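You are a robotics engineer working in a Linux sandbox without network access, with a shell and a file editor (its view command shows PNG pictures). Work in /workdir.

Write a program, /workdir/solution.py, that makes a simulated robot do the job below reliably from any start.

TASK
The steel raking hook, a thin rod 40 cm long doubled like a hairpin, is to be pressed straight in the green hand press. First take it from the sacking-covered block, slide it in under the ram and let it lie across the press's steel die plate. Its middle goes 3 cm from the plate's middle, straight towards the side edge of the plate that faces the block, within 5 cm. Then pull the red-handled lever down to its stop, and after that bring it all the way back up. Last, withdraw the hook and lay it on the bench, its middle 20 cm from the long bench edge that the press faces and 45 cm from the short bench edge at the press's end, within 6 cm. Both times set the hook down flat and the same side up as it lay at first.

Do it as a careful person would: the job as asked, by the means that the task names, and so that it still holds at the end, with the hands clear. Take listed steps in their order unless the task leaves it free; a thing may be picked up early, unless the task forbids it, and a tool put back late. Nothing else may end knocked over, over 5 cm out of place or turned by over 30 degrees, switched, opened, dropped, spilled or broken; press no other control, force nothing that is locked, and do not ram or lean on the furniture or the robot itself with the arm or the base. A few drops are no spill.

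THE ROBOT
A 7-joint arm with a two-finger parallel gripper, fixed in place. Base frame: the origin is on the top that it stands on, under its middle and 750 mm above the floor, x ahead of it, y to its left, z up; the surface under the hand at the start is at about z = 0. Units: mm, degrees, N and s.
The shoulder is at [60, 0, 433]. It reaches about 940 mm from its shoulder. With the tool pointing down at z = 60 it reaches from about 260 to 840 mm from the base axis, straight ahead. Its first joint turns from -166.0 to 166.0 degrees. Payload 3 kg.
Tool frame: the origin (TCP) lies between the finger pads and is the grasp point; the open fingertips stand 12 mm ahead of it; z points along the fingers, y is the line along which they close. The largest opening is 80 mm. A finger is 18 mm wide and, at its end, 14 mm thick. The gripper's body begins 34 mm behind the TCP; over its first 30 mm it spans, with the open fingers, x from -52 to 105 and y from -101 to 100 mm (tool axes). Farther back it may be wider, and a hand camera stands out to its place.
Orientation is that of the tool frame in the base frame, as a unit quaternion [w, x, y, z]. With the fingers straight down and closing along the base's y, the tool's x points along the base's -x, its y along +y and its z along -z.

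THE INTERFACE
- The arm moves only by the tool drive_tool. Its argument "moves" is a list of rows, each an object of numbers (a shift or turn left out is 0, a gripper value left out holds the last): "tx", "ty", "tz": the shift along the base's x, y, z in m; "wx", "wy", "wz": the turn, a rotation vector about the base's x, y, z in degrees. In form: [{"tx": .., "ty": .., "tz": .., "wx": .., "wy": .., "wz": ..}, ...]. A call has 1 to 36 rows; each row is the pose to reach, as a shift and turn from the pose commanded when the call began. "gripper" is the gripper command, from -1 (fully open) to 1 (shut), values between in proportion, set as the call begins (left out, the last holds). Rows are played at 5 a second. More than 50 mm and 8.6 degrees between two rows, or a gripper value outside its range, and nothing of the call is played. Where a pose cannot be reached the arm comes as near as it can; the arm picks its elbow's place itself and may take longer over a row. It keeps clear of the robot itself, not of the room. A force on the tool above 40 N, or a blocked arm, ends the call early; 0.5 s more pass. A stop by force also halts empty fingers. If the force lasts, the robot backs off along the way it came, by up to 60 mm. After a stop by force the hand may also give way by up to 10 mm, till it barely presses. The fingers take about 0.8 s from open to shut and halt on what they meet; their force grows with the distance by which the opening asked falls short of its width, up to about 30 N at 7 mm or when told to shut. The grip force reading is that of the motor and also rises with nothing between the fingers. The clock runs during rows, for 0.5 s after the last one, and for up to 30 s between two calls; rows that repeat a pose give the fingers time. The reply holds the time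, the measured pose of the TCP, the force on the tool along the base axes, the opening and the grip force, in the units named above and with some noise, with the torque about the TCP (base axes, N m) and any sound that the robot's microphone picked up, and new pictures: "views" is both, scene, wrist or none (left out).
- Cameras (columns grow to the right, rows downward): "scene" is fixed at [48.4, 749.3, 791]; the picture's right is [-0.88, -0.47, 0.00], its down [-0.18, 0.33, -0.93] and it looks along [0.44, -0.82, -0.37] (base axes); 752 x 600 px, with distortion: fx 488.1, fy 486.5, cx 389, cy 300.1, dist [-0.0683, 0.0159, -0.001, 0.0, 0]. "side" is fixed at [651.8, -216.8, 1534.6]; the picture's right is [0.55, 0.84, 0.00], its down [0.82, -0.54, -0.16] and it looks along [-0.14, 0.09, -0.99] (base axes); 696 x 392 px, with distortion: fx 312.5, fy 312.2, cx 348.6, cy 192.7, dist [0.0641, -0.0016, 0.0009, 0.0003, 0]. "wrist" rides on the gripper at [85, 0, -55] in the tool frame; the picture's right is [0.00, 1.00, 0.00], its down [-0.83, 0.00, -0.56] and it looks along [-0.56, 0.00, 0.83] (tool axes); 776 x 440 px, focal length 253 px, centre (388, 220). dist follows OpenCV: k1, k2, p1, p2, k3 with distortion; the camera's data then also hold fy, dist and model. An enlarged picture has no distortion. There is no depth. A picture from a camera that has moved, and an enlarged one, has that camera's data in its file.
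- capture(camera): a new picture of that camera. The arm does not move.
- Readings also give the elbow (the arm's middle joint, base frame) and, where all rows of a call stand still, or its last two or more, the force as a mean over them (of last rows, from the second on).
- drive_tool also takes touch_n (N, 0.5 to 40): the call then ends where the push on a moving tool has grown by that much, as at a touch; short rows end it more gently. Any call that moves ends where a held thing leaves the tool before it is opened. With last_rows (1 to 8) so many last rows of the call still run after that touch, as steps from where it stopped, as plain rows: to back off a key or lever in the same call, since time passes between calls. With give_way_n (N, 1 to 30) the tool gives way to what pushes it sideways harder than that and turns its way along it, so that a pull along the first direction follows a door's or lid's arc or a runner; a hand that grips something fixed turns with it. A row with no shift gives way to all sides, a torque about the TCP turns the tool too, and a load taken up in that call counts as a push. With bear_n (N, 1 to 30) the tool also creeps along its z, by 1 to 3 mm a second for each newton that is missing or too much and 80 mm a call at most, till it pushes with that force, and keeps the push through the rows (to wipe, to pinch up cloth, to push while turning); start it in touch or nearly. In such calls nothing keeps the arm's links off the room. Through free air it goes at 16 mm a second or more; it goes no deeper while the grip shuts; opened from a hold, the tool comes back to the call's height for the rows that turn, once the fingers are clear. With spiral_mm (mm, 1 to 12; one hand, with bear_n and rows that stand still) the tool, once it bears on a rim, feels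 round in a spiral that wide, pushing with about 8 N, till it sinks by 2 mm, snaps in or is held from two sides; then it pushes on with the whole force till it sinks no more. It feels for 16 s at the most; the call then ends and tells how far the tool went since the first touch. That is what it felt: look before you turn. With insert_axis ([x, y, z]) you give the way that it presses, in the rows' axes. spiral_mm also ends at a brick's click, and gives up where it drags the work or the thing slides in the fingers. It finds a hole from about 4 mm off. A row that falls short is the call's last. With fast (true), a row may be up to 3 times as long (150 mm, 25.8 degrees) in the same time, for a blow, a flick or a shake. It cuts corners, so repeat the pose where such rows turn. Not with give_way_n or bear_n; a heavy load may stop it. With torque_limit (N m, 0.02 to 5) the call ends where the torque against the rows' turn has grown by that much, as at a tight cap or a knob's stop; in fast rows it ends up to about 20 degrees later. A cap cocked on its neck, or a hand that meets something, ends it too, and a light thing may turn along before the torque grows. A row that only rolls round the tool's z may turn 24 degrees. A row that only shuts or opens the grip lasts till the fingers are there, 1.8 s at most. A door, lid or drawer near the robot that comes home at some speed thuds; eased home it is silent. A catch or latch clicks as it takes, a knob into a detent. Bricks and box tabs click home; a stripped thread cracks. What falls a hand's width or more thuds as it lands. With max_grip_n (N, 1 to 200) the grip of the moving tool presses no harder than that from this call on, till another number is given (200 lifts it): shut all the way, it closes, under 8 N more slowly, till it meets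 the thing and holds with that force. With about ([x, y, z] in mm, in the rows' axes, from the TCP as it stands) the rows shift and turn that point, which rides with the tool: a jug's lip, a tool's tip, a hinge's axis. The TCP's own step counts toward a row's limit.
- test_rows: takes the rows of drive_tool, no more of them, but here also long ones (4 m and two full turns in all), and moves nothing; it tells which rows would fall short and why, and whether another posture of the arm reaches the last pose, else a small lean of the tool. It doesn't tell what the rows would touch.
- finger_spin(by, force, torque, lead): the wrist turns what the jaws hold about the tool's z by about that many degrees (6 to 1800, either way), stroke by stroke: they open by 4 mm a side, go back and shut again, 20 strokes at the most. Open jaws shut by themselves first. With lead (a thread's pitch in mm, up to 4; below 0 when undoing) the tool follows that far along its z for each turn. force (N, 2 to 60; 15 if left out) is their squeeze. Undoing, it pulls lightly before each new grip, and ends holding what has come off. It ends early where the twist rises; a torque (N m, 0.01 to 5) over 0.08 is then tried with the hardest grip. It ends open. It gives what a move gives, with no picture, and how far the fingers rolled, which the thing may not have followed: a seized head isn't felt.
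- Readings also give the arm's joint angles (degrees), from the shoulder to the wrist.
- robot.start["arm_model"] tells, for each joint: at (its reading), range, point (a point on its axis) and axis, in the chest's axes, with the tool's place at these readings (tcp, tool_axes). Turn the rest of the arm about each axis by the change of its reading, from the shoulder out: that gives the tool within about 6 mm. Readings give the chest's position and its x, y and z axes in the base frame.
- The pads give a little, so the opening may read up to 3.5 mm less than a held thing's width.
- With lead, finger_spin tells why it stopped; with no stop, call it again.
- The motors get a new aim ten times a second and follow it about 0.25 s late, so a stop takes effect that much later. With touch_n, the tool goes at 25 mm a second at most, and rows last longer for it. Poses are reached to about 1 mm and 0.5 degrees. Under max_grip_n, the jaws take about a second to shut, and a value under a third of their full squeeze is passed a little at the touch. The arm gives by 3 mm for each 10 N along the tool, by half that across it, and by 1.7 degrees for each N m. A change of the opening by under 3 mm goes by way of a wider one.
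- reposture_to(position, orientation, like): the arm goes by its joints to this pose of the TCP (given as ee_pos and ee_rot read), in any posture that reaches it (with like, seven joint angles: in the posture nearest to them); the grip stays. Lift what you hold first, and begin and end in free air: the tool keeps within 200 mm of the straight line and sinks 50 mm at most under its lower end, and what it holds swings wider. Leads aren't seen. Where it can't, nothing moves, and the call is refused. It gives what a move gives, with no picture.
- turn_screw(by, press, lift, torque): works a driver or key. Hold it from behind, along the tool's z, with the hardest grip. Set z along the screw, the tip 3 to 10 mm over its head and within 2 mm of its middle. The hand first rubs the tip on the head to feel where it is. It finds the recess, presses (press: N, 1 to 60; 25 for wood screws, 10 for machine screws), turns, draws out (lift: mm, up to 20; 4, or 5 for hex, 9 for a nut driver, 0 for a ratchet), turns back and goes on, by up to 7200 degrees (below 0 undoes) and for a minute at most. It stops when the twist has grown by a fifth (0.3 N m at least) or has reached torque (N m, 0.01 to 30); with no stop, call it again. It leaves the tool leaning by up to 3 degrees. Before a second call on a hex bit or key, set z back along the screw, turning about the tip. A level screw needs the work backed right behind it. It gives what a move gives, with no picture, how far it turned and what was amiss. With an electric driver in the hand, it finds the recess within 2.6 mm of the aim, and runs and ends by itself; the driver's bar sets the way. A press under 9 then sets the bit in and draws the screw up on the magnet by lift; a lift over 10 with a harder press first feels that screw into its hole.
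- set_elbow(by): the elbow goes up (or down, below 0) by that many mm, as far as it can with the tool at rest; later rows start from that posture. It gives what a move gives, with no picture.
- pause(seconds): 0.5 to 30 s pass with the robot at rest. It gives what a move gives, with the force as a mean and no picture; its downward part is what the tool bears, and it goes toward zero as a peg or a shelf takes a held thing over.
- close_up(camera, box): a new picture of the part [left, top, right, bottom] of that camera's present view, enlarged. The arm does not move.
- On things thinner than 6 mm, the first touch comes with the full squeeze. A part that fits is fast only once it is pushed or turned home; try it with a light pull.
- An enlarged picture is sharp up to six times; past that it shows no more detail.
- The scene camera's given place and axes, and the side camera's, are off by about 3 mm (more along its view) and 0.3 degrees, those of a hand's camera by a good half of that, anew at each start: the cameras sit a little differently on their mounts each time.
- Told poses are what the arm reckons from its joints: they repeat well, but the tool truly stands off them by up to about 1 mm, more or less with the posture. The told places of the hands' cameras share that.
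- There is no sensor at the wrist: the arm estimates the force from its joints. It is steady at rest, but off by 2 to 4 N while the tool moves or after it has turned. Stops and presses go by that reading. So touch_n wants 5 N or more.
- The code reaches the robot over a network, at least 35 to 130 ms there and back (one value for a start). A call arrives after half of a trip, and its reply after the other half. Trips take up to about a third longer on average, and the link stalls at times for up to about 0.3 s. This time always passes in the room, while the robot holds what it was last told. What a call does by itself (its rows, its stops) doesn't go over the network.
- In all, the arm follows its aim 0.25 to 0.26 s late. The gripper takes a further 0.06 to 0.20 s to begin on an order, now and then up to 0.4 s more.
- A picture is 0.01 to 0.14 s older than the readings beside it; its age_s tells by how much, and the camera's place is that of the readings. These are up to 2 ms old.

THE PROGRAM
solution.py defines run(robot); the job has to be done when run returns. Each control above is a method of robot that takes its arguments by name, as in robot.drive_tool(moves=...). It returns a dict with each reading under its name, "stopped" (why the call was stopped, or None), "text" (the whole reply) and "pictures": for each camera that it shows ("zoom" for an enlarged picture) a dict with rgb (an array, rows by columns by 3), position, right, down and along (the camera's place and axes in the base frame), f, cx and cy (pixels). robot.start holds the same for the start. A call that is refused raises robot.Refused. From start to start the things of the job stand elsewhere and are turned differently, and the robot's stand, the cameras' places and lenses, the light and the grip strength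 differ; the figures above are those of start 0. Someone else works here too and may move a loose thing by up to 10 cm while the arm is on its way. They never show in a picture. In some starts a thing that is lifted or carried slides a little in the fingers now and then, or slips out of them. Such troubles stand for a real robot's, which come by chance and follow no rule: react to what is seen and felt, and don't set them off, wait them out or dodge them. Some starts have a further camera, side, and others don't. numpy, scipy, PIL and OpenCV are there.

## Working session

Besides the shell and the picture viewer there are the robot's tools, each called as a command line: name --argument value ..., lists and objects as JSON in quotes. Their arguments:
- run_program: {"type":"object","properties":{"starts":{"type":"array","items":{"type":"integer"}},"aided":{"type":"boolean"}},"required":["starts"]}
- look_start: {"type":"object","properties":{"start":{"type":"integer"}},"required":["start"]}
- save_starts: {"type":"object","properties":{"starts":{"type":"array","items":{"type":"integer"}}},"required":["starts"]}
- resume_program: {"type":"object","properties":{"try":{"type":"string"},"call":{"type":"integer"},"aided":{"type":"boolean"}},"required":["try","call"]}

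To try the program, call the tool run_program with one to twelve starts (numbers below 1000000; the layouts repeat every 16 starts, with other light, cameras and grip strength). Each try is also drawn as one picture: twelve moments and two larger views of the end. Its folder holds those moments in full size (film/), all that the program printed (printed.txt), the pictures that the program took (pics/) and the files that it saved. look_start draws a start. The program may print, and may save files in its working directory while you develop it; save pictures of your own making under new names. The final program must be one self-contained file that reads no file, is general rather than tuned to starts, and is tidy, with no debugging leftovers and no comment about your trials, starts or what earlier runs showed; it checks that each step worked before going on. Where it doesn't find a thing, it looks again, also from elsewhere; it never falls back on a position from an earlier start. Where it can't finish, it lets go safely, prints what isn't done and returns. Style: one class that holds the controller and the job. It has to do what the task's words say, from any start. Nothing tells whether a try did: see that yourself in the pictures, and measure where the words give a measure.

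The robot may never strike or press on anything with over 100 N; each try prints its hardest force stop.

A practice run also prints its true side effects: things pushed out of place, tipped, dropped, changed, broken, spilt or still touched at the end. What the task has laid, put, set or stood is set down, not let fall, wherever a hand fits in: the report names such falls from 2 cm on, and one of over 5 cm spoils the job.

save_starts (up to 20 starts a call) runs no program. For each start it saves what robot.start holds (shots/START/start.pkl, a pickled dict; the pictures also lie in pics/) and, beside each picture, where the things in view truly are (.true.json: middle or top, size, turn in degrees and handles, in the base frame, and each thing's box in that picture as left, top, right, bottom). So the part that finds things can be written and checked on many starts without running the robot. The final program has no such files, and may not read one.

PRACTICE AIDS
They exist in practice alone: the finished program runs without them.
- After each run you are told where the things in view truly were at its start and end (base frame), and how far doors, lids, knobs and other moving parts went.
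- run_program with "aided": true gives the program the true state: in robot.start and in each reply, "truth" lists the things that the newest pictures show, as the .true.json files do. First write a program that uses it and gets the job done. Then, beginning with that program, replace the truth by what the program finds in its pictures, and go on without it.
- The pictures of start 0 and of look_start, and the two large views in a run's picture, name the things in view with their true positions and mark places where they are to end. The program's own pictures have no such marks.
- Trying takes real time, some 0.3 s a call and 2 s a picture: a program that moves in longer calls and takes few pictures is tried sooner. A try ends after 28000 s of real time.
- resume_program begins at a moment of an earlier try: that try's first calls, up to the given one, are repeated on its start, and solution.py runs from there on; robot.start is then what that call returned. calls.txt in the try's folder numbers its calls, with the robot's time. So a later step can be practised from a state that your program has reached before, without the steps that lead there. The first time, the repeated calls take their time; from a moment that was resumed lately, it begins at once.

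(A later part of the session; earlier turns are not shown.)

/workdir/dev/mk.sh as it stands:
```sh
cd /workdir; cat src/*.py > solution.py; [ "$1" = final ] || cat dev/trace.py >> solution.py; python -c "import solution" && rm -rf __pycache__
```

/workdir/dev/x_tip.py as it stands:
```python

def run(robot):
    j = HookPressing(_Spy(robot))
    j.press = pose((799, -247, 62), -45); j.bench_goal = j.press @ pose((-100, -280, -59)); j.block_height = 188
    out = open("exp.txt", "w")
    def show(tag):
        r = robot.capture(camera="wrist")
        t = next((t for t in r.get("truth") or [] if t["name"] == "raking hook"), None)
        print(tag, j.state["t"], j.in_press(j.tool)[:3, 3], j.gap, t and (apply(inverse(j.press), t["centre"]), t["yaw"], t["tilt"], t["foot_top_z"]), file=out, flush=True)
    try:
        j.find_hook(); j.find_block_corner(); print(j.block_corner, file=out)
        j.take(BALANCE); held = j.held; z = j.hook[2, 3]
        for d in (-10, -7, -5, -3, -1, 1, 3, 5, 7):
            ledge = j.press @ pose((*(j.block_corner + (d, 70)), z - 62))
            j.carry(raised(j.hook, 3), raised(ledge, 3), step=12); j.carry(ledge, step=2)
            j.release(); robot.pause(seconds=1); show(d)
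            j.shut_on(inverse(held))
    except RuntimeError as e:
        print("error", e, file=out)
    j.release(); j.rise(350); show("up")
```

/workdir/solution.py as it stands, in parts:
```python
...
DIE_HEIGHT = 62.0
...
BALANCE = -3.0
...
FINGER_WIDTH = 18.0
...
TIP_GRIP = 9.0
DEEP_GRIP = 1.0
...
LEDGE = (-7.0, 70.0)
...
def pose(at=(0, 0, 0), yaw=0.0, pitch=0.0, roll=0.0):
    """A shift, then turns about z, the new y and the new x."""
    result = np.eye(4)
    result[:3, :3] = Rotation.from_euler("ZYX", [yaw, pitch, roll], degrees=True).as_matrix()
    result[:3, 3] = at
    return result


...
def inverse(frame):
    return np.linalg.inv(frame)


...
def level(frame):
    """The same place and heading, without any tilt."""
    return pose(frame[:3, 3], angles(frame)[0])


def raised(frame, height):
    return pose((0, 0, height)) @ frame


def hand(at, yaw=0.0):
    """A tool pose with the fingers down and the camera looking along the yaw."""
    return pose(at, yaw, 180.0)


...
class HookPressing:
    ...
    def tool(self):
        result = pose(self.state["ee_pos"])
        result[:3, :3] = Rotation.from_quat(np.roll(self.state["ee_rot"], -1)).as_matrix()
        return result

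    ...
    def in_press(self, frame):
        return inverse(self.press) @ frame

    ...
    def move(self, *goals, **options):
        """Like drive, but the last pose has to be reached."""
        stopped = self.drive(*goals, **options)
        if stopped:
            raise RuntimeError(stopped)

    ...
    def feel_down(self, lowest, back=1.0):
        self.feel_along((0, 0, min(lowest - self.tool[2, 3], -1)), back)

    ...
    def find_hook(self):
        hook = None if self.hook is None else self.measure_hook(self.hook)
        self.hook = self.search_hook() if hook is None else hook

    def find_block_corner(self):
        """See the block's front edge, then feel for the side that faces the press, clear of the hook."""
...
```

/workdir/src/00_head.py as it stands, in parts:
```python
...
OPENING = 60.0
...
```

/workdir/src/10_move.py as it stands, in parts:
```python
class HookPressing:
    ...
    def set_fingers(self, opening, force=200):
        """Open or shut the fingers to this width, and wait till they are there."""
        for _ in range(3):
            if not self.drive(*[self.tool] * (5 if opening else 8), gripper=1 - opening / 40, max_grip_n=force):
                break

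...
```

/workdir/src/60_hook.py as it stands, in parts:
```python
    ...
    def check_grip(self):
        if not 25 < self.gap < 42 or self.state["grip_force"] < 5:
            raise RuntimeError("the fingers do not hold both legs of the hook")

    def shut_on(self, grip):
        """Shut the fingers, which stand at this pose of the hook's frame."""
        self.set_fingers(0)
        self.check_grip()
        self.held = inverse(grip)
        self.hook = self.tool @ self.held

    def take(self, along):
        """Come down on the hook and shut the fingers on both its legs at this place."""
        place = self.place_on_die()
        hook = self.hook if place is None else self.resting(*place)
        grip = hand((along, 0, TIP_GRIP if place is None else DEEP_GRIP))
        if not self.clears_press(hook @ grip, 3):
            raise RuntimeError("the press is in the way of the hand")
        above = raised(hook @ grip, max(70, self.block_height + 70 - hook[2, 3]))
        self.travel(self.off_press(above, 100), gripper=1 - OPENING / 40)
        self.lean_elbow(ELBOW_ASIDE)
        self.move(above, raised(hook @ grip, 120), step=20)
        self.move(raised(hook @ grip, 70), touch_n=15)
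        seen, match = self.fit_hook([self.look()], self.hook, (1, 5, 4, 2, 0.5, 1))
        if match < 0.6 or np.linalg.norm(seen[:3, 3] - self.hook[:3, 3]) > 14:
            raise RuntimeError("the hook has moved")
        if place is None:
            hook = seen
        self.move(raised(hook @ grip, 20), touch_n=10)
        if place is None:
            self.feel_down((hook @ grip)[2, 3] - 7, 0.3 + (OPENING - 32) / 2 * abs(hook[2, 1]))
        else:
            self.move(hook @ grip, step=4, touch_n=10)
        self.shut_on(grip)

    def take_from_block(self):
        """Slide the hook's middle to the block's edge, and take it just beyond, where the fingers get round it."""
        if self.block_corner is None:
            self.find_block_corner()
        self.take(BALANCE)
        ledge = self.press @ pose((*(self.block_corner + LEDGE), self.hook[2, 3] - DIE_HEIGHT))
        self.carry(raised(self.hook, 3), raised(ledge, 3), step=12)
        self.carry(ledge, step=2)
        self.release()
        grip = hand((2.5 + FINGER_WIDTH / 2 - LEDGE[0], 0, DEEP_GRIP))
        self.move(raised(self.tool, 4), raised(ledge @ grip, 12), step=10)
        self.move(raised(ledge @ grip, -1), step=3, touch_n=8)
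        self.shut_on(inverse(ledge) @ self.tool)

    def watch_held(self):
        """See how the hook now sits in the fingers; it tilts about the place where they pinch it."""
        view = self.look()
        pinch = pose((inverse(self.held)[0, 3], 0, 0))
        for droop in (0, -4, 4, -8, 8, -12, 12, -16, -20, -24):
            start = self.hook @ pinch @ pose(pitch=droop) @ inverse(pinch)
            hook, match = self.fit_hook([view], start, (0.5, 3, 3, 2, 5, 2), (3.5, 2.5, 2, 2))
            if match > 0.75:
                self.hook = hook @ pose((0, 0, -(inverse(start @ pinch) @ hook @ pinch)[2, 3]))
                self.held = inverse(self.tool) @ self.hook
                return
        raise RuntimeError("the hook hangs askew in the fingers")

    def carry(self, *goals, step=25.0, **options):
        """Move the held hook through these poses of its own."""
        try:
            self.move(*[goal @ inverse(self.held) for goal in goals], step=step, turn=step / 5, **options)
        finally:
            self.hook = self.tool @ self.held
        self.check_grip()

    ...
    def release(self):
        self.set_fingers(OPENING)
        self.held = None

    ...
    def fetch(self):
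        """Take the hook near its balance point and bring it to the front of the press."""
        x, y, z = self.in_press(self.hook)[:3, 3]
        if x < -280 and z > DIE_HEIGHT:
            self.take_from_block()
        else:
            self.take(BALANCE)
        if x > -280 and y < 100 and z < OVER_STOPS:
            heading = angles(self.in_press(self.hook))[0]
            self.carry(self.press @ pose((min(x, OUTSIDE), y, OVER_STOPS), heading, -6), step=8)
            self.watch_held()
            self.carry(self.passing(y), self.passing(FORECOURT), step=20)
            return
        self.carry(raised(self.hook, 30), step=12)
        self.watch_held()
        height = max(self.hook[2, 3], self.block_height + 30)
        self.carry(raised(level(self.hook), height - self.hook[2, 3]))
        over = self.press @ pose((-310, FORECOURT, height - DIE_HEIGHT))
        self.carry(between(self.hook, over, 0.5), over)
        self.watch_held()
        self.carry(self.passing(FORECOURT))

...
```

```bash
cd /workdir; python - <<'E'
s=open('src/60_hook.py').read()
a=s.index('    def take_from_block(self):'); b=s.index('    def watch_held(')
s=s[:a]+'''    def slide_to_ledge(self):
        """Slide the hook along the block's top till its middle is just inside the edge."""
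        if self.block_corner is None:
            self.find_block_corner()
        self.take(BALANCE)
        x, y = self.block_corner + LEDGE
        if self.hook[2, 2] < 0.999:
            along, _, z = self.in_press(self.hook)[:3, 3]
            self.carry(raised(self.hook, 10), self.press @ pose((min(along, x), y, z + 10)), step=10)
            self.feel_down(self.tool[2, 3] - 20, 0)
            self.hook = self.tool @ self.held
        self.carry(self.press @ pose((x, y, self.hook[2, 3] - DIE_HEIGHT)), step=8, bear_n=3)
        self.release()

    def take_at_ledge(self):
        """Take the hook just beyond the block's edge, where the fingers get round it."""
        grip = level(self.hook) @ hand((2.5 + FINGER_WIDTH / 2 - LEDGE[0], 0, DEEP_GRIP - 1))
        self.move(raised(self.tool, 4), raised(grip, 13), step=10)
        self.move(grip, step=3, touch_n=8)
        self.shut_on(inverse(self.hook) @ self.tool)

'''+s[b:]
s=s.replace('''            self.take_from_block()
''','''            self.slide_to_ledge()
            self.take_at_ledge()
''')
open('src/60_hook.py','w').write(s)
s=open('dev/trace.py').read().replace('take_from_block','slide_to_ledge take_at_ledge'); open('dev/trace.py','w').write(s)
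s=open('dev/x_tip.py').read()
a=s.index('        j.find_hook()'); b=s.index('    except')
s=s[:a]+'''        j.find_hook(); j.slide_to_ledge(); print(j.block_corner, file=out); show("ledge")
        held = inverse(hand((BALANCE, 0, TIP_GRIP))); z = j.hook[2, 3]
        for d in (-5, -3, -1, 1, 3, 5, 7):
            j.shut_on(inverse(held))
            j.carry(j.press @ pose((*(j.block_corner + (d, 70)), z - 62)), step=2)
            j.release(); robot.pause(seconds=1); show(d)
'''+s[b:]
open('dev/x_tip.py','w').write(s)
E
sh dev/mk.sh; cat dev/x_tip.py >> solution.py
```

```text
(no output)
```

run_program --starts '[24,20]' --aided true

```text
start 24: the program ran to its end; ended at 118 s after 68 calls; force stops 0; side effects: rake is still touched; rake doesn't lie flat; picture: runs/024_start24/film.png
truly, at the start (base frame, mm): raking hook middle [479.0, 167.0, 188.0], turned -44.0 degrees; press die top [799.0, -247.0, 62.0], turned -45.0 degrees; press lever middle [929.0, -211.0, 456.0], turned to -0.0 degrees (shut 0.0, open 85.0); bench's press end top [516.0, -474.0, 0.0], turned -45.0 degrees
truly, at the end (base frame, mm): raking hook middle [596.0, 128.0, 256.0], turned -42.0 degrees; press die top [799.0, -247.0, 62.0], turned -45.0 degrees; press lever middle [929.0, -211.0, 456.0], turned to -0.0 degrees (shut 0.0, open 85.0); bench's press end top [516.0, -474.0, 0.0], turned -45.0 degrees; laid set's two-tab leaf middle [591.0, 396.0, 188.0], turned 53.0 degrees; laid set's pin middle [575.0, 408.0, 189.0], turned 53.0 degrees; laid set's three-tab leaf middle [560.0, 420.0, 188.0], turned -127.0 degrees; press ram middle [799.0, -247.0, 281.0], slid to -0.0 (shut 0.0, open 86.0)
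truly, parts that move: press lever turns from 0 (shut) to 85 (open) degrees: -0 at the start, -0 to -0 on the way, -0 at the end; press ram slides from 0 (shut) to 86 (open) mm: -0 at the start, -0 to -0 on the way, -0 at the end

start 20: the program ran to its end; ended at 61 s after 28 calls; force stops 2, the hardest at 40 N; side effects: none; picture: runs/024_start20/film.png
truly, at the start (base frame, mm): raking hook middle [457.0, 208.0, 188.0], turned -51.0 degrees; press die top [799.0, -247.0, 62.0], turned -45.0 degrees; press lever middle [929.0, -211.0, 456.0], turned to -0.0 degrees (shut 0.0, open 85.0); bench's press end top [516.0, -474.0, 0.0], turned -45.0 degrees
truly, at the end (base frame, mm): raking hook middle [590.0, 129.0, 188.0], turned -45.0 degrees; press die top [799.0, -247.0, 62.0], turned -45.0 degrees; press lever middle [929.0, -211.0, 456.0], turned to -0.0 degrees (shut 0.0, open 85.0); bench's press end top [516.0, -474.0, 0.0], turned -45.0 degrees; laid set's two-tab leaf middle [591.0, 396.0, 188.0], turned 53.0 degrees; laid set's pin middle [575.0, 408.0, 189.0], turned 53.0 degrees; laid set's three-tab leaf middle [560.0, 420.0, 188.0], turned -127.0 degrees; press ram middle [799.0, -247.0, 281.0], slid to -0.0 (shut 0.0, open 86.0)
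truly, parts that move: press lever turns from 0 (shut) to 85 (open) degrees: -0 at the start, -0 to -0 on the way, -0 at the end; press ram slides from 0 (shut) to 86 (open) mm: -0 at the start, -0 to -0 on the way, -0 at the end
```

```bash
cd /workdir; for s in 24 20; do echo == $s; cat runs/024_start$s/exp.txt | cut -c1-170;  sed -n '/v04 look/,$p' runs/024_start$s/trace.txt | head -14| cut -c1-200; done
```

```text
== 24
[-381.2   48.8]
ledge 62.1 [-391.4  118.4  136. ] 60.1 (array([-386.1,  121.6,  126. ]), -44.0, 0, [184.0, 191.0])
-5 68.1 [-389.5  119.6  135.9] 59.8 (array([-384. ,  122.3,  126. ]), -44.0, 0, [184.0, 191.0])
-3 75.7 [-387.1  119.2  136. ] 59.8 (array([-381.1,  122.3,  126. ]), -44.0, 0, [184.0, 191.0])
-1 83.0 [-385.3  118.6  136.1] 59.8 (array([-380.4,  121.6,  126. ]), -44.0, 0, [184.0, 191.0])
1 90.6 [-382.6  118.6  135.8] 59.8 (array([-345.1,  121.6,   85. ]), -43.0, 44, [6.0, 288.0])
3 98.0 [-382.   118.9  136.1] 59.8 (array([-344.4,  122.3,   85. ]), -44.0, 44, [6.0, 288.0])
5 105.4 [-379.   118.2  136.1] 59.8 (array([-343.7,  121.6,   83. ]), -43.0, 45, [2.0, 288.0])
7 113.0 [-377.1  119.1  135.6] 59.5 (array([-342.9,  122.3,   82. ]), -44.0, 46, [-2.0, 289.0])
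up 117.9 [-377.6  119.2  288.3] 59.5 (array([-408.7,  121.6,  194. ]), -42.0, 70, [68.0, 444.0])
   v04 look
   #19 drive 42.2 [472.1, 167.9, 217.0] gap 60.3 0.1 F [-0.2, 0.7, -0.4] el 738 [ -4   7  27 154  11   9  56]  
   #20 drive 45.5 [472.5, 167.7, 191.8] gap 60.3 0.1 F [1.6, -0.2, 1.3] el 727 [ -1  12  22 154   6   5  59] stopped in row 11: the force on the tool changed by as much  
   #21 drive 46.3 [472.4, 167.7, 191.6] gap 60.5 0.4 F [0.8, -0.7, 4.4] el 727 [ -1  12  22 154   6   4  60]  
   #22 drive 47.2 [471.8, 167.8, 192.3] gap 60.3 0.1 F [-0.1, 0.4, -0.5] el 727 [ -1  12  23 154   7   5  59]  
   #23 drive 50.1 [472.5, 168.4, 194.4] gap 32.1 27.5 F [0.8, 1.7, 0.8] el 728 [ -1  11  23 154   7   5  59]  
   #24 drive 52.4 [511.6, 207.2, 203.1] gap 32.1 27.8 F [-2.2, 0.2, -4.2] el 715 [ 10  16  14 138  -8  27  75]  
   #25 drive 53.9 [512.4, 207.5, 197.8] gap 32.1 28.3 F [0.0, 0.6, 0.6] el 713 [ 10  17  13 138  -8  27  76] stopped in row 5: the force on the tool changed by as much a 
   #26 drive 55.2 [511.6, 207.5, 198.0] gap 32.1 28.0 F [2.4, 1.4, -0.9] el 713 [ 10  16  13 138  -8  26  76] stopped in row 3: the force on the tool changed by as much a 
   #27 drive 56.0 [511.7, 207.4, 198.1] gap 32.1 28.0 F [1.7, 0.3, -0.7] el 713 [ 10  17  14 138  -8  26  75]  
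   #28 drive 60.1 [606.0, 113.2, 197.9] gap 32.1 27.9 F [-0.2, -0.9, 0.1] el 690 [  2  24  10 126  -8  32  62]  
   #29 drive 62.1 [606.0, 113.5, 198.0] gap 60.1 0.4 F [0.6, -0.5, 1.1] el 690 [  2  24  10 126  -8  32  62]  
   #30 drive 65.0 [606.0, 113.5, 197.9] gap 31.8 27.8 F [1.2, -0.3, 0.8] el 690 [  2  24  10 126  -8  32  62]  
   #31 drive 66.0 [608.1, 113.0, 197.8] gap 31.8 28.7 F [-0.9, -0.6, 0.7] el 689 [  2  24   9 125  -8  32  62]  
== 20
error stopped in row 21: the force on the tool passed its limit at 40 N (the readings are from after the stop); the commanded pose is now the measured one
up 61.0 [-417.2  113.   288.5] 59.7 (array([-413.7,  118.1,  126. ]), -45.0, 0, [184.0, 191.0])
   v04 look
   #19 drive 45.2 [449.8, 207.0, 214.6] gap 60.4 0.0 F [0.5, 1.1, 0.6] el 737 [  7   7  20 149  -6  24  85]  
   #20 drive 47.6 [450.8, 207.7, 197.4] gap 60.4 0.0 F [-0.8, -2.0, 0.1] el 730 [  8  10  18 148  -9  21  87] stopped in row 9: the force on the tool changed by as much a 
   #21 drive 48.7 [450.6, 207.6, 197.3] gap 60.1 0.0 F [1.2, 1.6, 1.8] el 730 [  8  10  18 149  -9  21  87] stopped in row 3: the force on the tool changed by as much a 
   #22 drive 49.5 [450.7, 207.7, 197.3] gap 60.1 0.1 F [0.4, 1.8, 0.9] el 730 [  8  10  18 149  -9  21  87]  
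   #23 drive 50.7 [449.9, 207.0, 197.6] gap 31.7 25.2 F [-0.2, 0.8, 0.4] el 730 [  8  10  18 149  -9  21  87] stopped in row 2: the force on the tool passed its limit at  
   #24 drive 52.8 [449.8, 207.0, 197.7] gap 31.7 25.0 F [0.0, 1.2, 0.4] el 730 [  8  10  18 149  -9  21  87]  
   #25 drive 57.6 [584.6, 127.2, 197.5] gap 31.7 25.2 F [-1.2, 0.3, 0.1] el 697 [ -1  22  14 129 -10  30  67] stopped in row 21: the force on the tool passed its limit at 
   #26 drive 59.6 [584.7, 127.6, 197.5] gap 59.7 0.1 F [0.8, -0.2, -0.1] el 697 [ -1  22  14 129 -10  30  67]  
   #27 drive 61.0 [583.9, 127.9, 350.5] gap 59.7 0.1 F [1.8, 1.5, -1.7] el 742 [ -2   4  16 126  -2  50  61]  
```

```bash
cd /workdir; python - <<'E'
def sub(f,a,b):
    s=open(f).read(); assert s.count(a)==1,(f,a,s.count(a)); open(f,'w').write(s.replace(a,b))
f='src/60_hook.py'
sub(f,'''        self.set_fingers(0)
        self.check_grip()
        self.held = inverse(grip)
        self.hook = self.tool @ self.held
''','''        self.hook = self.tool @ inverse(grip)
        self.set_fingers(0)
        self.check_grip()
        self.held = inverse(grip)
''')
sub(f,'''        self.carry(self.press @ pose((x, y, self.hook[2, 3] - DIE_HEIGHT)), step=8, bear_n=3)
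        self.release()
''','''        ledge = self.press @ pose((x, y, self.hook[2, 3] - DIE_HEIGHT))
        self.carry(raised(self.hook, 1.3), raised(ledge, 1.3), step=12)
        self.release()
''')
sub(f,'0.3 + (OPENING - 32)','0.5 + (OPENING - 32)')
sub(f,'DEEP_GRIP - 1))','DEEP_GRIP - 2))')
sub(f,'''        self.shut_on(inverse(self.hook) @ self.tool)
''','''        self.shut_on(inverse(raised(self.hook, -2)) @ self.tool)
''')
E
sh dev/mk.sh
```

```text
(no output)
```

run_program --starts '[25,30,17,20,24,21]' --aided true

```text
start 25: the program ran to its end; ended at 295 s after 143 calls; force stops 0; side effects: none; picture: runs/025_start25/film.png
truly, at the start (base frame, mm): raking hook middle [580.0, 245.0, 188.0], turned -42.0 degrees; press die top [799.0, -247.0, 62.0], turned -45.0 degrees; press lever middle [929.0, -211.0, 456.0], turned to -0.0 degrees (shut 0.0, open 85.0); bench's press end top [516.0, -474.0, 0.0], turned -45.0 degrees
truly, at the end (base frame, mm): raking hook middle [548.0, -445.0, 3.0], turned -43.0 degrees; press die top [799.0, -247.0, 62.0], turned -45.0 degrees; press lever middle [929.0, -211.0, 456.0], turned to -0.0 degrees (shut 0.0, open 85.0); bench's press end top [516.0, -474.0, 0.0], turned -45.0 degrees; press ram middle [799.0, -247.0, 281.0], slid to 0.0 (shut 0.0, open 86.0)
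truly, parts that move: press lever turns from 0 (shut) to 85 (open) degrees: -0 at the start, -0 to 81.8 on the way, -0 at the end; press ram slides from 0 (shut) to 86 (open) mm: -0 at the start, -0 to 82.7 on the way, 0 at the end
hook lies across the die plate, 2 mm from its place
lever pulled by 82 degrees and brought back up
hook lies on the bench, 3 mm from its place
done

start 30: the program ran to its end; ended at 297 s after 142 calls; force stops 0; side effects: none; picture: runs/025_start30/film.png
truly, at the start (base frame, mm): raking hook middle [503.0, 190.0, 188.0], turned -42.0 degrees; press die top [799.0, -247.0, 62.0], turned -45.0 degrees; press lever middle [929.0, -211.0, 456.0], turned to -0.0 degrees (shut 0.0, open 85.0); bench's press end top [516.0, -474.0, 0.0], turned -45.0 degrees
truly, at the end (base frame, mm): raking hook middle [551.0, -435.0, 3.0], turned -43.0 degrees; press die top [799.0, -247.0, 62.0], turned -45.0 degrees; press lever middle [929.0, -211.0, 456.0], turned to -0.0 degrees (shut 0.0, open 85.0); bench's press end top [516.0, -474.0, 0.0], turned -45.0 degrees; press ram middle [799.0, -247.0, 281.0], slid to 0.0 (shut 0.0, open 86.0)
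truly, parts that move: press lever turns from 0 (shut) to 85 (open) degrees: -0 at the start, -0 to 81.8 on the way, -0 at the end; press ram slides from 0 (shut) to 86 (open) mm: -0 at the start, -0 to 82.8 on the way, 0 at the end; hinge's free leaf turns from 178 (shut) to 0 (open) degrees: -0 at the start, -0 to -0 on the way, -0 at the end
hook lies across the die plate, 1 mm from its place
lever pulled by 82 degrees and brought back up
hook lies on the bench, 3 mm from its place
done

start 17: the program ran to its end; ended at 289 s after 143 calls; force stops 0; side effects: none; picture: runs/025_start17/film.png
truly, at the start (base frame, mm): raking hook middle [585.0, 250.0, 188.0], turned -43.0 degrees; press die top [799.0, -247.0, 62.0], turned -45.0 degrees; press lever middle [929.0, -211.0, 456.0], turned to -0.0 degrees (shut 0.0, open 85.0); bench's press end top [516.0, -474.0, 0.0], turned -45.0 degrees
truly, at the end (base frame, mm): raking hook middle [548.0, -442.0, 3.0], turned -43.0 degrees; press die top [799.0, -247.0, 62.0], turned -45.0 degrees; press lever middle [929.0, -211.0, 456.0], turned to -0.0 degrees (shut 0.0, open 85.0); bench's press end top [516.0, -474.0, 0.0], turned -45.0 degrees; press ram middle [799.0, -247.0, 281.0], slid to 0.0 (shut 0.0, open 86.0)
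truly, parts that move: press lever turns from 0 (shut) to 85 (open) degrees: -0 at the start, -0 to 81.8 on the way, -0 at the end; press ram slides from 0 (shut) to 86 (open) mm: -0 at the start, -0 to 82.8 on the way, 0 at the end; hinge's free leaf turns from 178 (shut) to 0 (open) degrees: -0 at the start, -0 to -0 on the way, -0 at the end; hinge's free leaf turns from 178 (shut) to 0 (open) degrees: -0 at the start, -0 to -0 on the way, -0 at the end; hinge's free leaf turns from 178 (shut) to 0 (open) degrees: -0 at the start, -0 to -0 on the way, -0 at the end
hook lies across the die plate, 2 mm from its place
lever pulled by 82 degrees and brought back up
hook lies on the bench, 2 mm from its place
done

start 20: the program ran to its end; ended at 297 s after 144 calls; force stops 0; side effects: none; picture: runs/025_start20/film.png
truly, at the start (base frame, mm): raking hook middle [457.0, 208.0, 188.0], turned -51.0 degrees; press die top [799.0, -247.0, 62.0], turned -45.0 degrees; press lever middle [929.0, -211.0, 456.0], turned to -0.0 degrees (shut 0.0, open 85.0); bench's press end top [516.0, -474.0, 0.0], turned -45.0 degrees
truly, at the end (base frame, mm): raking hook middle [551.0, -445.0, 3.0], turned -43.0 degrees; press die top [799.0, -247.0, 62.0], turned -45.0 degrees; press lever middle [929.0, -211.0, 456.0], turned to -0.0 degrees (shut 0.0, open 85.0); bench's press end top [516.0, -474.0, 0.0], turned -45.0 degrees; press ram middle [799.0, -247.0, 281.0], slid to 0.0 (shut 0.0, open 86.0)
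truly, parts that move: press lever turns from 0 (shut) to 85 (open) degrees: -0 at the start, -0 to 81.8 on the way, -0 at the end; press ram slides from 0 (shut) to 86 (open) mm: -0 at the start, -0 to 82.7 on the way, 0 at the end; hinge's free leaf turns from 178 (shut) to 0 (open) degrees: -0 at the start, -0 to -0 on the way, -0 at the end; hinge's free leaf turns from 178 (shut) to 0 (open) degrees: -0 at the start, -0 to -0 on the way, -0 at the end; hinge's free leaf turns from 178 (shut) to 0 (open) degrees: -0 at the start, -0 to -0 on the way, -0 at the end
hook lies across the die plate, 2 mm from its place
lever pulled by 82 degrees and brought back up
hook lies on the bench, 1 mm from its place
done

start 24: the program ran to its end; ended at 307 s after 146 calls; force stops 0; side effects: none; picture: runs/025_start24/film.png
truly, at the start (base frame, mm): raking hook middle [479.0, 167.0, 188.0], turned -44.0 degrees; press die top [799.0, -247.0, 62.0], turned -45.0 degrees; press lever middle [929.0, -211.0, 456.0], turned to -0.0 degrees (shut 0.0, open 85.0); bench's press end top [516.0, -474.0, 0.0], turned -45.0 degrees
truly, at the end (base frame, mm): raking hook middle [554.0, -449.0, 3.0], turned -43.0 degrees; press die top [799.0, -247.0, 62.0], turned -45.0 degrees; press lever middle [929.0, -211.0, 456.0], turned to -0.0 degrees (shut 0.0, open 85.0); bench's press end top [516.0, -474.0, 0.0], turned -45.0 degrees; press ram middle [799.0, -247.0, 281.0], slid to 0.0 (shut 0.0, open 86.0)
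truly, parts that move: press lever turns from 0 (shut) to 85 (open) degrees: -0 at the start, -0 to 81.8 on the way, -0 at the end; press ram slides from 0 (shut) to 86 (open) mm: -0 at the start, -0 to 82.7 on the way, 0 at the end; hinge's free leaf turns from 178 (shut) to 0 (open) degrees: -0 at the start, -0 to -0 on the way, -0 at the end
hook lies across the die plate, 1 mm from its place
lever pulled by 82 degrees and brought back up
hook lies on the bench, 2 mm from its place
done

start 21: the program ran to its end; ended at 312 s after 143 calls; force stops 0; side effects: none; picture: runs/025_start21/film.png
truly, at the start (base frame, mm): raking hook middle [440.0, 235.0, 188.0], turned -49.0 degrees; press die top [799.0, -247.0, 62.0], turned -45.0 degrees; press lever middle [929.0, -211.0, 456.0], turned to -0.0 degrees (shut 0.0, open 85.0); bench's press end top [516.0, -474.0, 0.0], turned -45.0 degrees
truly, at the end (base frame, mm): raking hook middle [552.0, -430.0, 3.0], turned -43.0 degrees; press die top [799.0, -247.0, 62.0], turned -45.0 degrees; press lever middle [929.0, -211.0, 456.0], turned to -0.0 degrees (shut 0.0, open 85.0); bench's press end top [516.0, -474.0, 0.0], turned -45.0 degrees; press ram middle [799.0, -247.0, 281.0], slid to 0.0 (shut 0.0, open 86.0)
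truly, parts that move: press lever turns from 0 (shut) to 85 (open) degrees: -0 at the start, -0 to 82 on the way, -0 at the end; press ram slides from 0 (shut) to 86 (open) mm: -0 at the start, -0 to 83 on the way, 0 at the end; hinge's free leaf turns from 178 (shut) to 0 (open) degrees: -0 at the start, -0 to -0 on the way, -0 at the end; hinge's free leaf turns from 178 (shut) to 0 (open) degrees: -0 at the start, -0 to -0 on the way, -0 at the end; hinge's free leaf turns from 178 (shut) to 0 (open) degrees: -0 at the start, -0 to -0 on the way, -0 at the end
hook lies across the die plate, 1 mm from its place
lever pulled by 82 degrees and brought back up
hook lies on the bench, 3 mm from its place
done
```

```bash
cd /workdir; for s in 25 30 17 20 24 21; do echo == $s; grep -E "held \[|corner \[" runs/025_start$s/trace.txt | cut -c1-170; grep merge_hook runs/025_start$s/trace.txt | cut -c1-120; done; grep -h "heard" runs/025_*/trace.txt | cut -c1-60,120-260 | head -30
```

```text
== 25
   corner [-382.2   52.2]
   held [-18.5  -0.6  -0.8   0.    0.3   0.1] at [609.5 113.6 219.3 -45.1  -0.3   0.1] ([615.0, 115.0, 218.0], -43.0, 0)
   held [-18.5  -0.8  -0.8   0.2   0.3   0.1] at [ 459.5 -148.8  219.6  -45.     0.2   -0.4] ([465.0, -147.0, 218.0], -43.0, 1)
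   held [-18.5  -0.9  -0.8  -0.    0.2   0.1] at [ 576.4 -265.5   86.1  -44.9   -6.3    0.2] ([581.0, -263.0, 84.0], -43.0, 6)
   held [-18.5  -0.7  -2.    0.4  -3.5   0.1] at [ 696.8 -144.9   85.1  -44.4   -9.5   -0.3] ([701.0, -141.0, 82.0], -43.0, 12)
   held [ 3.  -0.8 -1.   0.2  0.  -0. ] at [ 699.5 -149.6   85.8  -45.1   -5.7   -0. ] ([706.0, -148.0, 86.0], -44.0, 6)
   held [ 3.  -0.8 -1.  -0.2  0.1 -0. ] at [ 543.8 -445.    48.4  -45.3   -0.1    0.1] ([549.0, -443.0, 46.0], -44.0, 3)
   merge_hook [574.4 243.4 188.3 -44.   -0.5   1. ] 1.0 ([580.0, 245.0, 188.0], -42.0, 0)
   merge_hook [ 691.4 -139.9   50.3  -45.3  -13.7    0.4] 1.0 ([697.0, -138.0, 49.0], -44.0, 14)
   merge_hook [ 778.1 -228.4   65.8  -45.2   -0.4    0.5] 0.94 ([784.0, -226.0, 65.0], -43.0, 0)
   merge_hook [ 777.9 -228.1   66.1  -45.2   -0.4    0.5] 0.94 ([784.0, -226.0, 65.0], -43.0, 0)
   merge_hook [ 777.9 -228.1   66.7  -45.2   -0.5    0.4] 0.94 ([784.0, -226.0, 65.0], -43.0, 0)
   merge_hook [ 700.9 -149.4   52.9  -45.   -14.4    0.1] 1.0 ([707.0, -148.0, 51.0], -43.0, 15)
   merge_hook [ 542.5 -447.2    4.1  -44.9   -0.4    0.1] 1.0 ([548.0, -445.0, 3.0], -43.0, 0)
== 30
   corner [-380.    51.8]
   held [-18.5   1.5  -0.9   0.9   1.3   0.4] at [614.3 114.7 218.4 -43.9   1.1   0.4] ([617.0, 116.0, 218.0], -43.0, 0)
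   held [-18.5   1.7  -1.4   0.7  -0.1   0.4] at [ 461.  -146.9  217.8  -45.4   -1.3   -0.2] ([464.0, -146.0, 218.0], -44.0, 1)
   held [-18.5   1.7  -1.2   0.5   0.5   0.4] at [ 579.  -264.1   85.7  -44.8   -5.4    0.2] ([582.0, -263.0, 86.0], -43.0, 6)
   held [-18.5   2.   -1.    0.6   0.9   0.4] at [ 698.4 -142.3   86.9  -44.9   -5.7   -0.4] ([701.0, -141.0, 87.0], -43.0, 7)
   held [ 3.   1.5 -1.   0.3  0.7  0. ] at [ 703.7 -143.9   86.2  -45.    -5.3    0.2] ([706.0, -142.0, 86.0], -43.0, 6)
   held [ 3.   1.8 -1.   0.2  0.5  0. ] at [ 548.7 -435.6   47.4  -45.3   -0.6   -0. ] ([551.0, -434.0, 47.0], -44.0, 1)
   merge_hook [500.1 189.6 184.8 -43.6  -0.3   0.5] 1.0 ([503.0, 190.0, 188.0], -42.0, 0)
   merge_hook [ 700.1 -143.9   47.   -45.   -13.9    0.2] 0.96 ([702.0, -142.0, 50.0], -43.0, 14)
   merge_hook [ 779.7 -223.4   61.4  -45.5   -0.1    0.8] 0.96 ([782.0, -222.0, 65.0], -44.0, 0)
   merge_hook [ 779.1 -223.3   62.4  -45.5    0.1    0.8] 0.96 ([782.0, -222.0, 65.0], -44.0, 0)
   merge_hook [ 779.9 -223.3   61.9  -45.5    0.1    0.8] 1.0 ([782.0, -222.0, 65.0], -44.0, 0)
   merge_hook [ 704.2 -146.6   48.   -45.5  -14.2    0.4] 0.93 ([706.0, -145.0, 51.0], -44.0, 14)
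   merge_hook [ 548.6 -436.    -0.   -44.6   -0.     0. ] 1.0 ([551.0, -435.0, 3.0], -43.0, 0)
== 17
   corner [-383.1   53.5]
   held [-18.1  -1.   -1.5   0.2   0.   -0.1] at [609.2 113.1 217.9 -44.8  -0.2  -0.1] ([613.0, 117.0, 217.0], -43.0, 0)
   held [-18.1  -1.2  -1.4   0.1   0.4  -0.1] at [ 459.8 -149.8  218.8  -45.3    0.3   -0.3] ([463.0, -146.0, 218.0], -43.0, 0)
   held [-18.1  -1.5  -1.4   0.1   0.3  -0.1] at [ 576.1 -266.7   85.7  -45.2   -5.7    0.3] ([580.0, -262.0, 85.0], -43.0, 6)
   held [-18.1  -1.4  -1.3   0.1   0.7  -0.1] at [ 696.1 -146.2   86.2  -45.1   -5.8   -0.1] ([700.0, -142.0, 86.0], -43.0, 7)
   held [ 3.  -1.4 -1.  -0.2  0.2 -0. ] at [ 697.1 -152.2   85.8  -45.1   -6.    -0.2] ([702.0, -149.0, 85.0], -43.0, 6)
   held [ 3.  -1.2 -1.  -0.1 -0.1 -0. ] at [ 542.  -446.1   48.8  -45.2   -0.5    0.1] ([547.0, -443.0, 48.0], -43.0, 1)
   merge_hook [581.  245.7 188.5 -44.9  -0.4   0.6] 1.0 ([585.0, 250.0, 188.0], -43.0, 0)
   merge_hook [ 696.1 -147.5   50.8  -44.9  -13.9   -0.2] 1.0 ([701.0, -143.0, 50.0], -43.0, 14)
   merge_hook [ 776.  -229.4   65.4  -45.4   -0.1   -0.1] 0.97 ([781.0, -225.0, 65.0], -44.0, 0)
   merge_hook [ 776.1 -229.2   65.2  -45.4   -0.2    0. ] 0.97 ([781.0, -225.0, 65.0], -44.0, 0)
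   merge_hook [ 776.4 -229.    65.4  -45.4   -0.1   -0.5] 0.97 ([781.0, -225.0, 65.0], -44.0, 0)
   merge_hook [ 700.2 -152.4   52.6  -45.4  -14.5    0. ] 0.97 ([705.0, -149.0, 51.0], -44.0, 15)
   merge_hook [ 543.8 -446.     4.2  -45.2   -0.3    0.2] 1.0 ([548.0, -442.0, 3.0], -43.0, 0)
== 20
   corner [-382.3   51.6]
   held [-17.7  -1.3  -0.9   0.2  -0.3  -0.2] at [609.1 111.1 216.7 -45.3  -0.7  -0.1] ([613.0, 115.0, 217.0], -44.0, 0)
   held [-17.7  -1.2  -0.8  -0.   -0.   -0.2] at [ 459.4 -150.5  217.4  -45.2    0.6   -0. ] ([464.0, -147.0, 218.0], -44.0, 1)
   held [-17.7  -1.2  -0.7  -0.2   0.3  -0.2] at [ 576.5 -266.5   86.4  -44.9   -5.7   -0.1] ([580.0, -262.0, 86.0], -43.0, 6)
   held [-17.7  -1.   -0.5  -0.3   0.8  -0.2] at [ 696.6 -146.    85.4  -45.1   -5.6    0.2] ([701.0, -142.0, 86.0], -43.0, 6)
   held [ 3.  -1.3 -1.  -0.1  0.1 -0. ] at [ 697.3 -152.2   86.5  -46.    -5.5    0.1] ([703.0, -149.0, 87.0], -44.0, 6)
   held [ 3.  -1.4 -1.  -0.1 -0.4 -0. ] at [ 545.7 -448.2   48.2  -45.1   -0.4   -0.2] ([551.0, -445.0, 48.0], -43.0, 0)
   merge_hook [453.5 206.  183.5 -52.4  -0.4   0.7] 0.89 ([457.0, 208.0, 188.0], -51.0, 0)
   merge_hook [ 696.5 -147.6   51.6  -44.9  -14.1   -0.7] 0.94 ([701.0, -144.0, 50.0], -43.0, 14)
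   merge_hook [ 776.8 -230.3   66.5  -45.4   -0.5   -0.2] 1.0 ([782.0, -227.0, 65.0], -44.0, 0)
   merge_hook [ 776.9 -230.3   66.3  -45.4   -0.5   -0.2] 1.0 ([782.0, -227.0, 65.0], -44.0, 0)
   merge_hook [ 776.8 -230.    66.5  -45.4   -0.5    0.3] 0.97 ([782.0, -227.0, 65.0], -44.0, 0)
   merge_hook [ 699.3 -152.2   52.4  -45.6  -14.5   -0.3] 0.94 ([704.0, -149.0, 51.0], -44.0, 15)
   merge_hook [ 546.  -448.     4.3  -44.6   -0.4   -0. ] 1.0 ([551.0, -445.0, 3.0], -43.0, 0)
== 24
   corner [-381.4   47.9]
   held [-19.3   1.   -2.    0.3  -0.9  -0.1] at [607.4 113.7 217.5 -44.4  -1.1  -0.3] ([612.0, 113.0, 218.0], -43.0, 0)
   held [-19.4   0.7  -1.7   0.2   0.2  -0.1] at [ 461.3 -147.6  220.1  -44.9    1.1    0.3] ([465.0, -148.0, 219.0], -43.0, 1)
   held [-19.4   0.5  -1.7   0.1   0.3  -0.1] at [ 578.4 -264.7   85.8  -44.9   -5.6   -0.3] ([582.0, -264.0, 86.0], -43.0, 6)
   held [-19.4   1.2  -1.7   0.2   0.2  -0.1] at [ 698.8 -142.1   85.4  -44.8   -6.3    0. ] ([702.0, -142.0, 85.0], -43.0, 7)
   held [ 3.   0.8 -1.  -0.1  0.8  0. ] at [ 702.9 -146.9   86.8  -45.3   -5.     0.1] ([707.0, -147.0, 86.0], -44.0, 6)
   held [ 3.   0.6 -1.  -0.1  0.3  0. ] at [ 551.  -450.6   49.   -44.9   -0.9   -0.2] ([555.0, -450.0, 48.0], -43.0, 1)
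   merge_hook [476.2 167.4 189.5 -45.3   0.3  11.4] 1.0 ([479.0, 167.0, 188.0], -44.0, 13)
   merge_hook [ 700.5 -145.5   52.9  -44.9  -14.2   -0. ] 0.94 ([703.0, -145.0, 50.0], -43.0, 14)
   merge_hook [ 780.3 -224.8   67.5  -45.5   -0.4    0.3] 0.96 ([783.0, -224.0, 65.0], -44.0, 0)
   merge_hook [ 780.1 -224.8   67.7  -45.5   -0.4    0.8] 1.0 ([783.0, -224.0, 65.0], -44.0, 0)
   merge_hook [ 780.  -224.9   67.2  -45.5   -0.3    0.6] 0.96 ([783.0, -224.0, 65.0], -44.0, 0)
   merge_hook [ 703.1 -147.3   54.7  -45.   -14.6    0.6] 0.94 ([706.0, -147.0, 51.0], -43.0, 14)
   merge_hook [ 551.1 -451.     4.9  -44.8   -0.5   -0.2] 1.0 ([554.0, -449.0, 3.0], -43.0, 0)
== 21
   corner [-381.5   51.2]
   held [-19.3   0.3  -0.5   0.1  -0.   -0.7] at [609.8 112.7 218.5 -44.5   0.2  -0.7] ([613.0, 117.0, 218.0], -43.0, 0)
   held [-19.3   0.4  -0.5   0.1   0.1  -0.7] at [ 459.8 -149.6  218.   -45.4    0.4   -0.3] ([463.0, -146.0, 217.0], -44.0, 0)
   held [-19.3   0.5  -0.3   0.    0.6  -0.7] at [ 573.  -262.2   85.6  -44.5   -5.6   -0.2] ([576.0, -259.0, 84.0], -43.0, 6)
   held [-19.3   0.2  -0.    0.    1.4  -0.7] at [ 695.8 -144.8   86.5  -45.    -5.2    0.1] ([698.0, -141.0, 85.0], -43.0, 7)
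   held [ 3.  -0.1 -1.  -0.1  0.8 -0. ] at [ 699.5 -149.    86.1  -45.3   -4.9    0. ] ([703.0, -146.0, 86.0], -44.0, 5)
   held [ 3.   0.2 -1.  -0.2  0.9 -0. ] at [ 550.  -433.1   48.7  -44.8   -0.    -0.1] ([553.0, -430.0, 49.0], -43.0, 0)
   merge_hook [436.5 231.  185.8 -51.   -0.1   0. ] 0.91 ([440.0, 235.0, 188.0], -49.0, 0)
   merge_hook [ 697.3 -145.8   48.6  -44.8  -14.1    0.8] 1.0 ([701.0, -142.0, 50.0], -43.0, 14)
   merge_hook [ 778.4 -227.1   62.6  -44.9    0.1   -0. ] 0.94 ([782.0, -224.0, 65.0], -43.0, 0)
   merge_hook [ 778.  -226.6   62.9  -44.9   -0.    -0.5] 1.0 ([782.0, -224.0, 65.0], -43.0, 0)
   merge_hook [ 778.  -226.6   63.1  -44.8    0.1   -0.7] 1.0 ([782.0, -224.0, 65.0], -43.0, 0)
   merge_hook [ 701.3 -150.5   48.8  -45.   -14.5    0.5] 0.97 ([705.0, -147.0, 51.0], -43.0, 14)
   merge_hook [ 548.4 -433.1    0.6  -44.5   -0.1   -0.3] 1.0 ([552.0, -430.0, 3.0], -43.0, 0)
   #87 drive 175.3 [712.9, -430.8, 425.0] gap 31.1 13.1 F [0topped in row 27: the force on the tool changed by as much  ['heard: thud']
   #87 drive 182.5 [713.6, -430.4, 425.8] gap 30.7 15.6 F [0stopped in row 26: the force on the tool changed by as much  ['heard: thud']
   #87 drive 192.5 [712.7, -430.4, 423.8] gap 30.8 13.1 F [1topped in row 26: the force on the tool changed by as much  ['heard: thud']
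   #90 drive 187.4 [714.7, -429.4, 425.9] gap 30.9 13.6 F [-stopped in row 25: the force on the tool changed by as much  ['heard: thud']
   #87 drive 177.9 [713.8, -429.2, 425.6] gap 30.8 14.8 F [-stopped in row 25: the force on the tool changed by as much  ['heard: thud']
```

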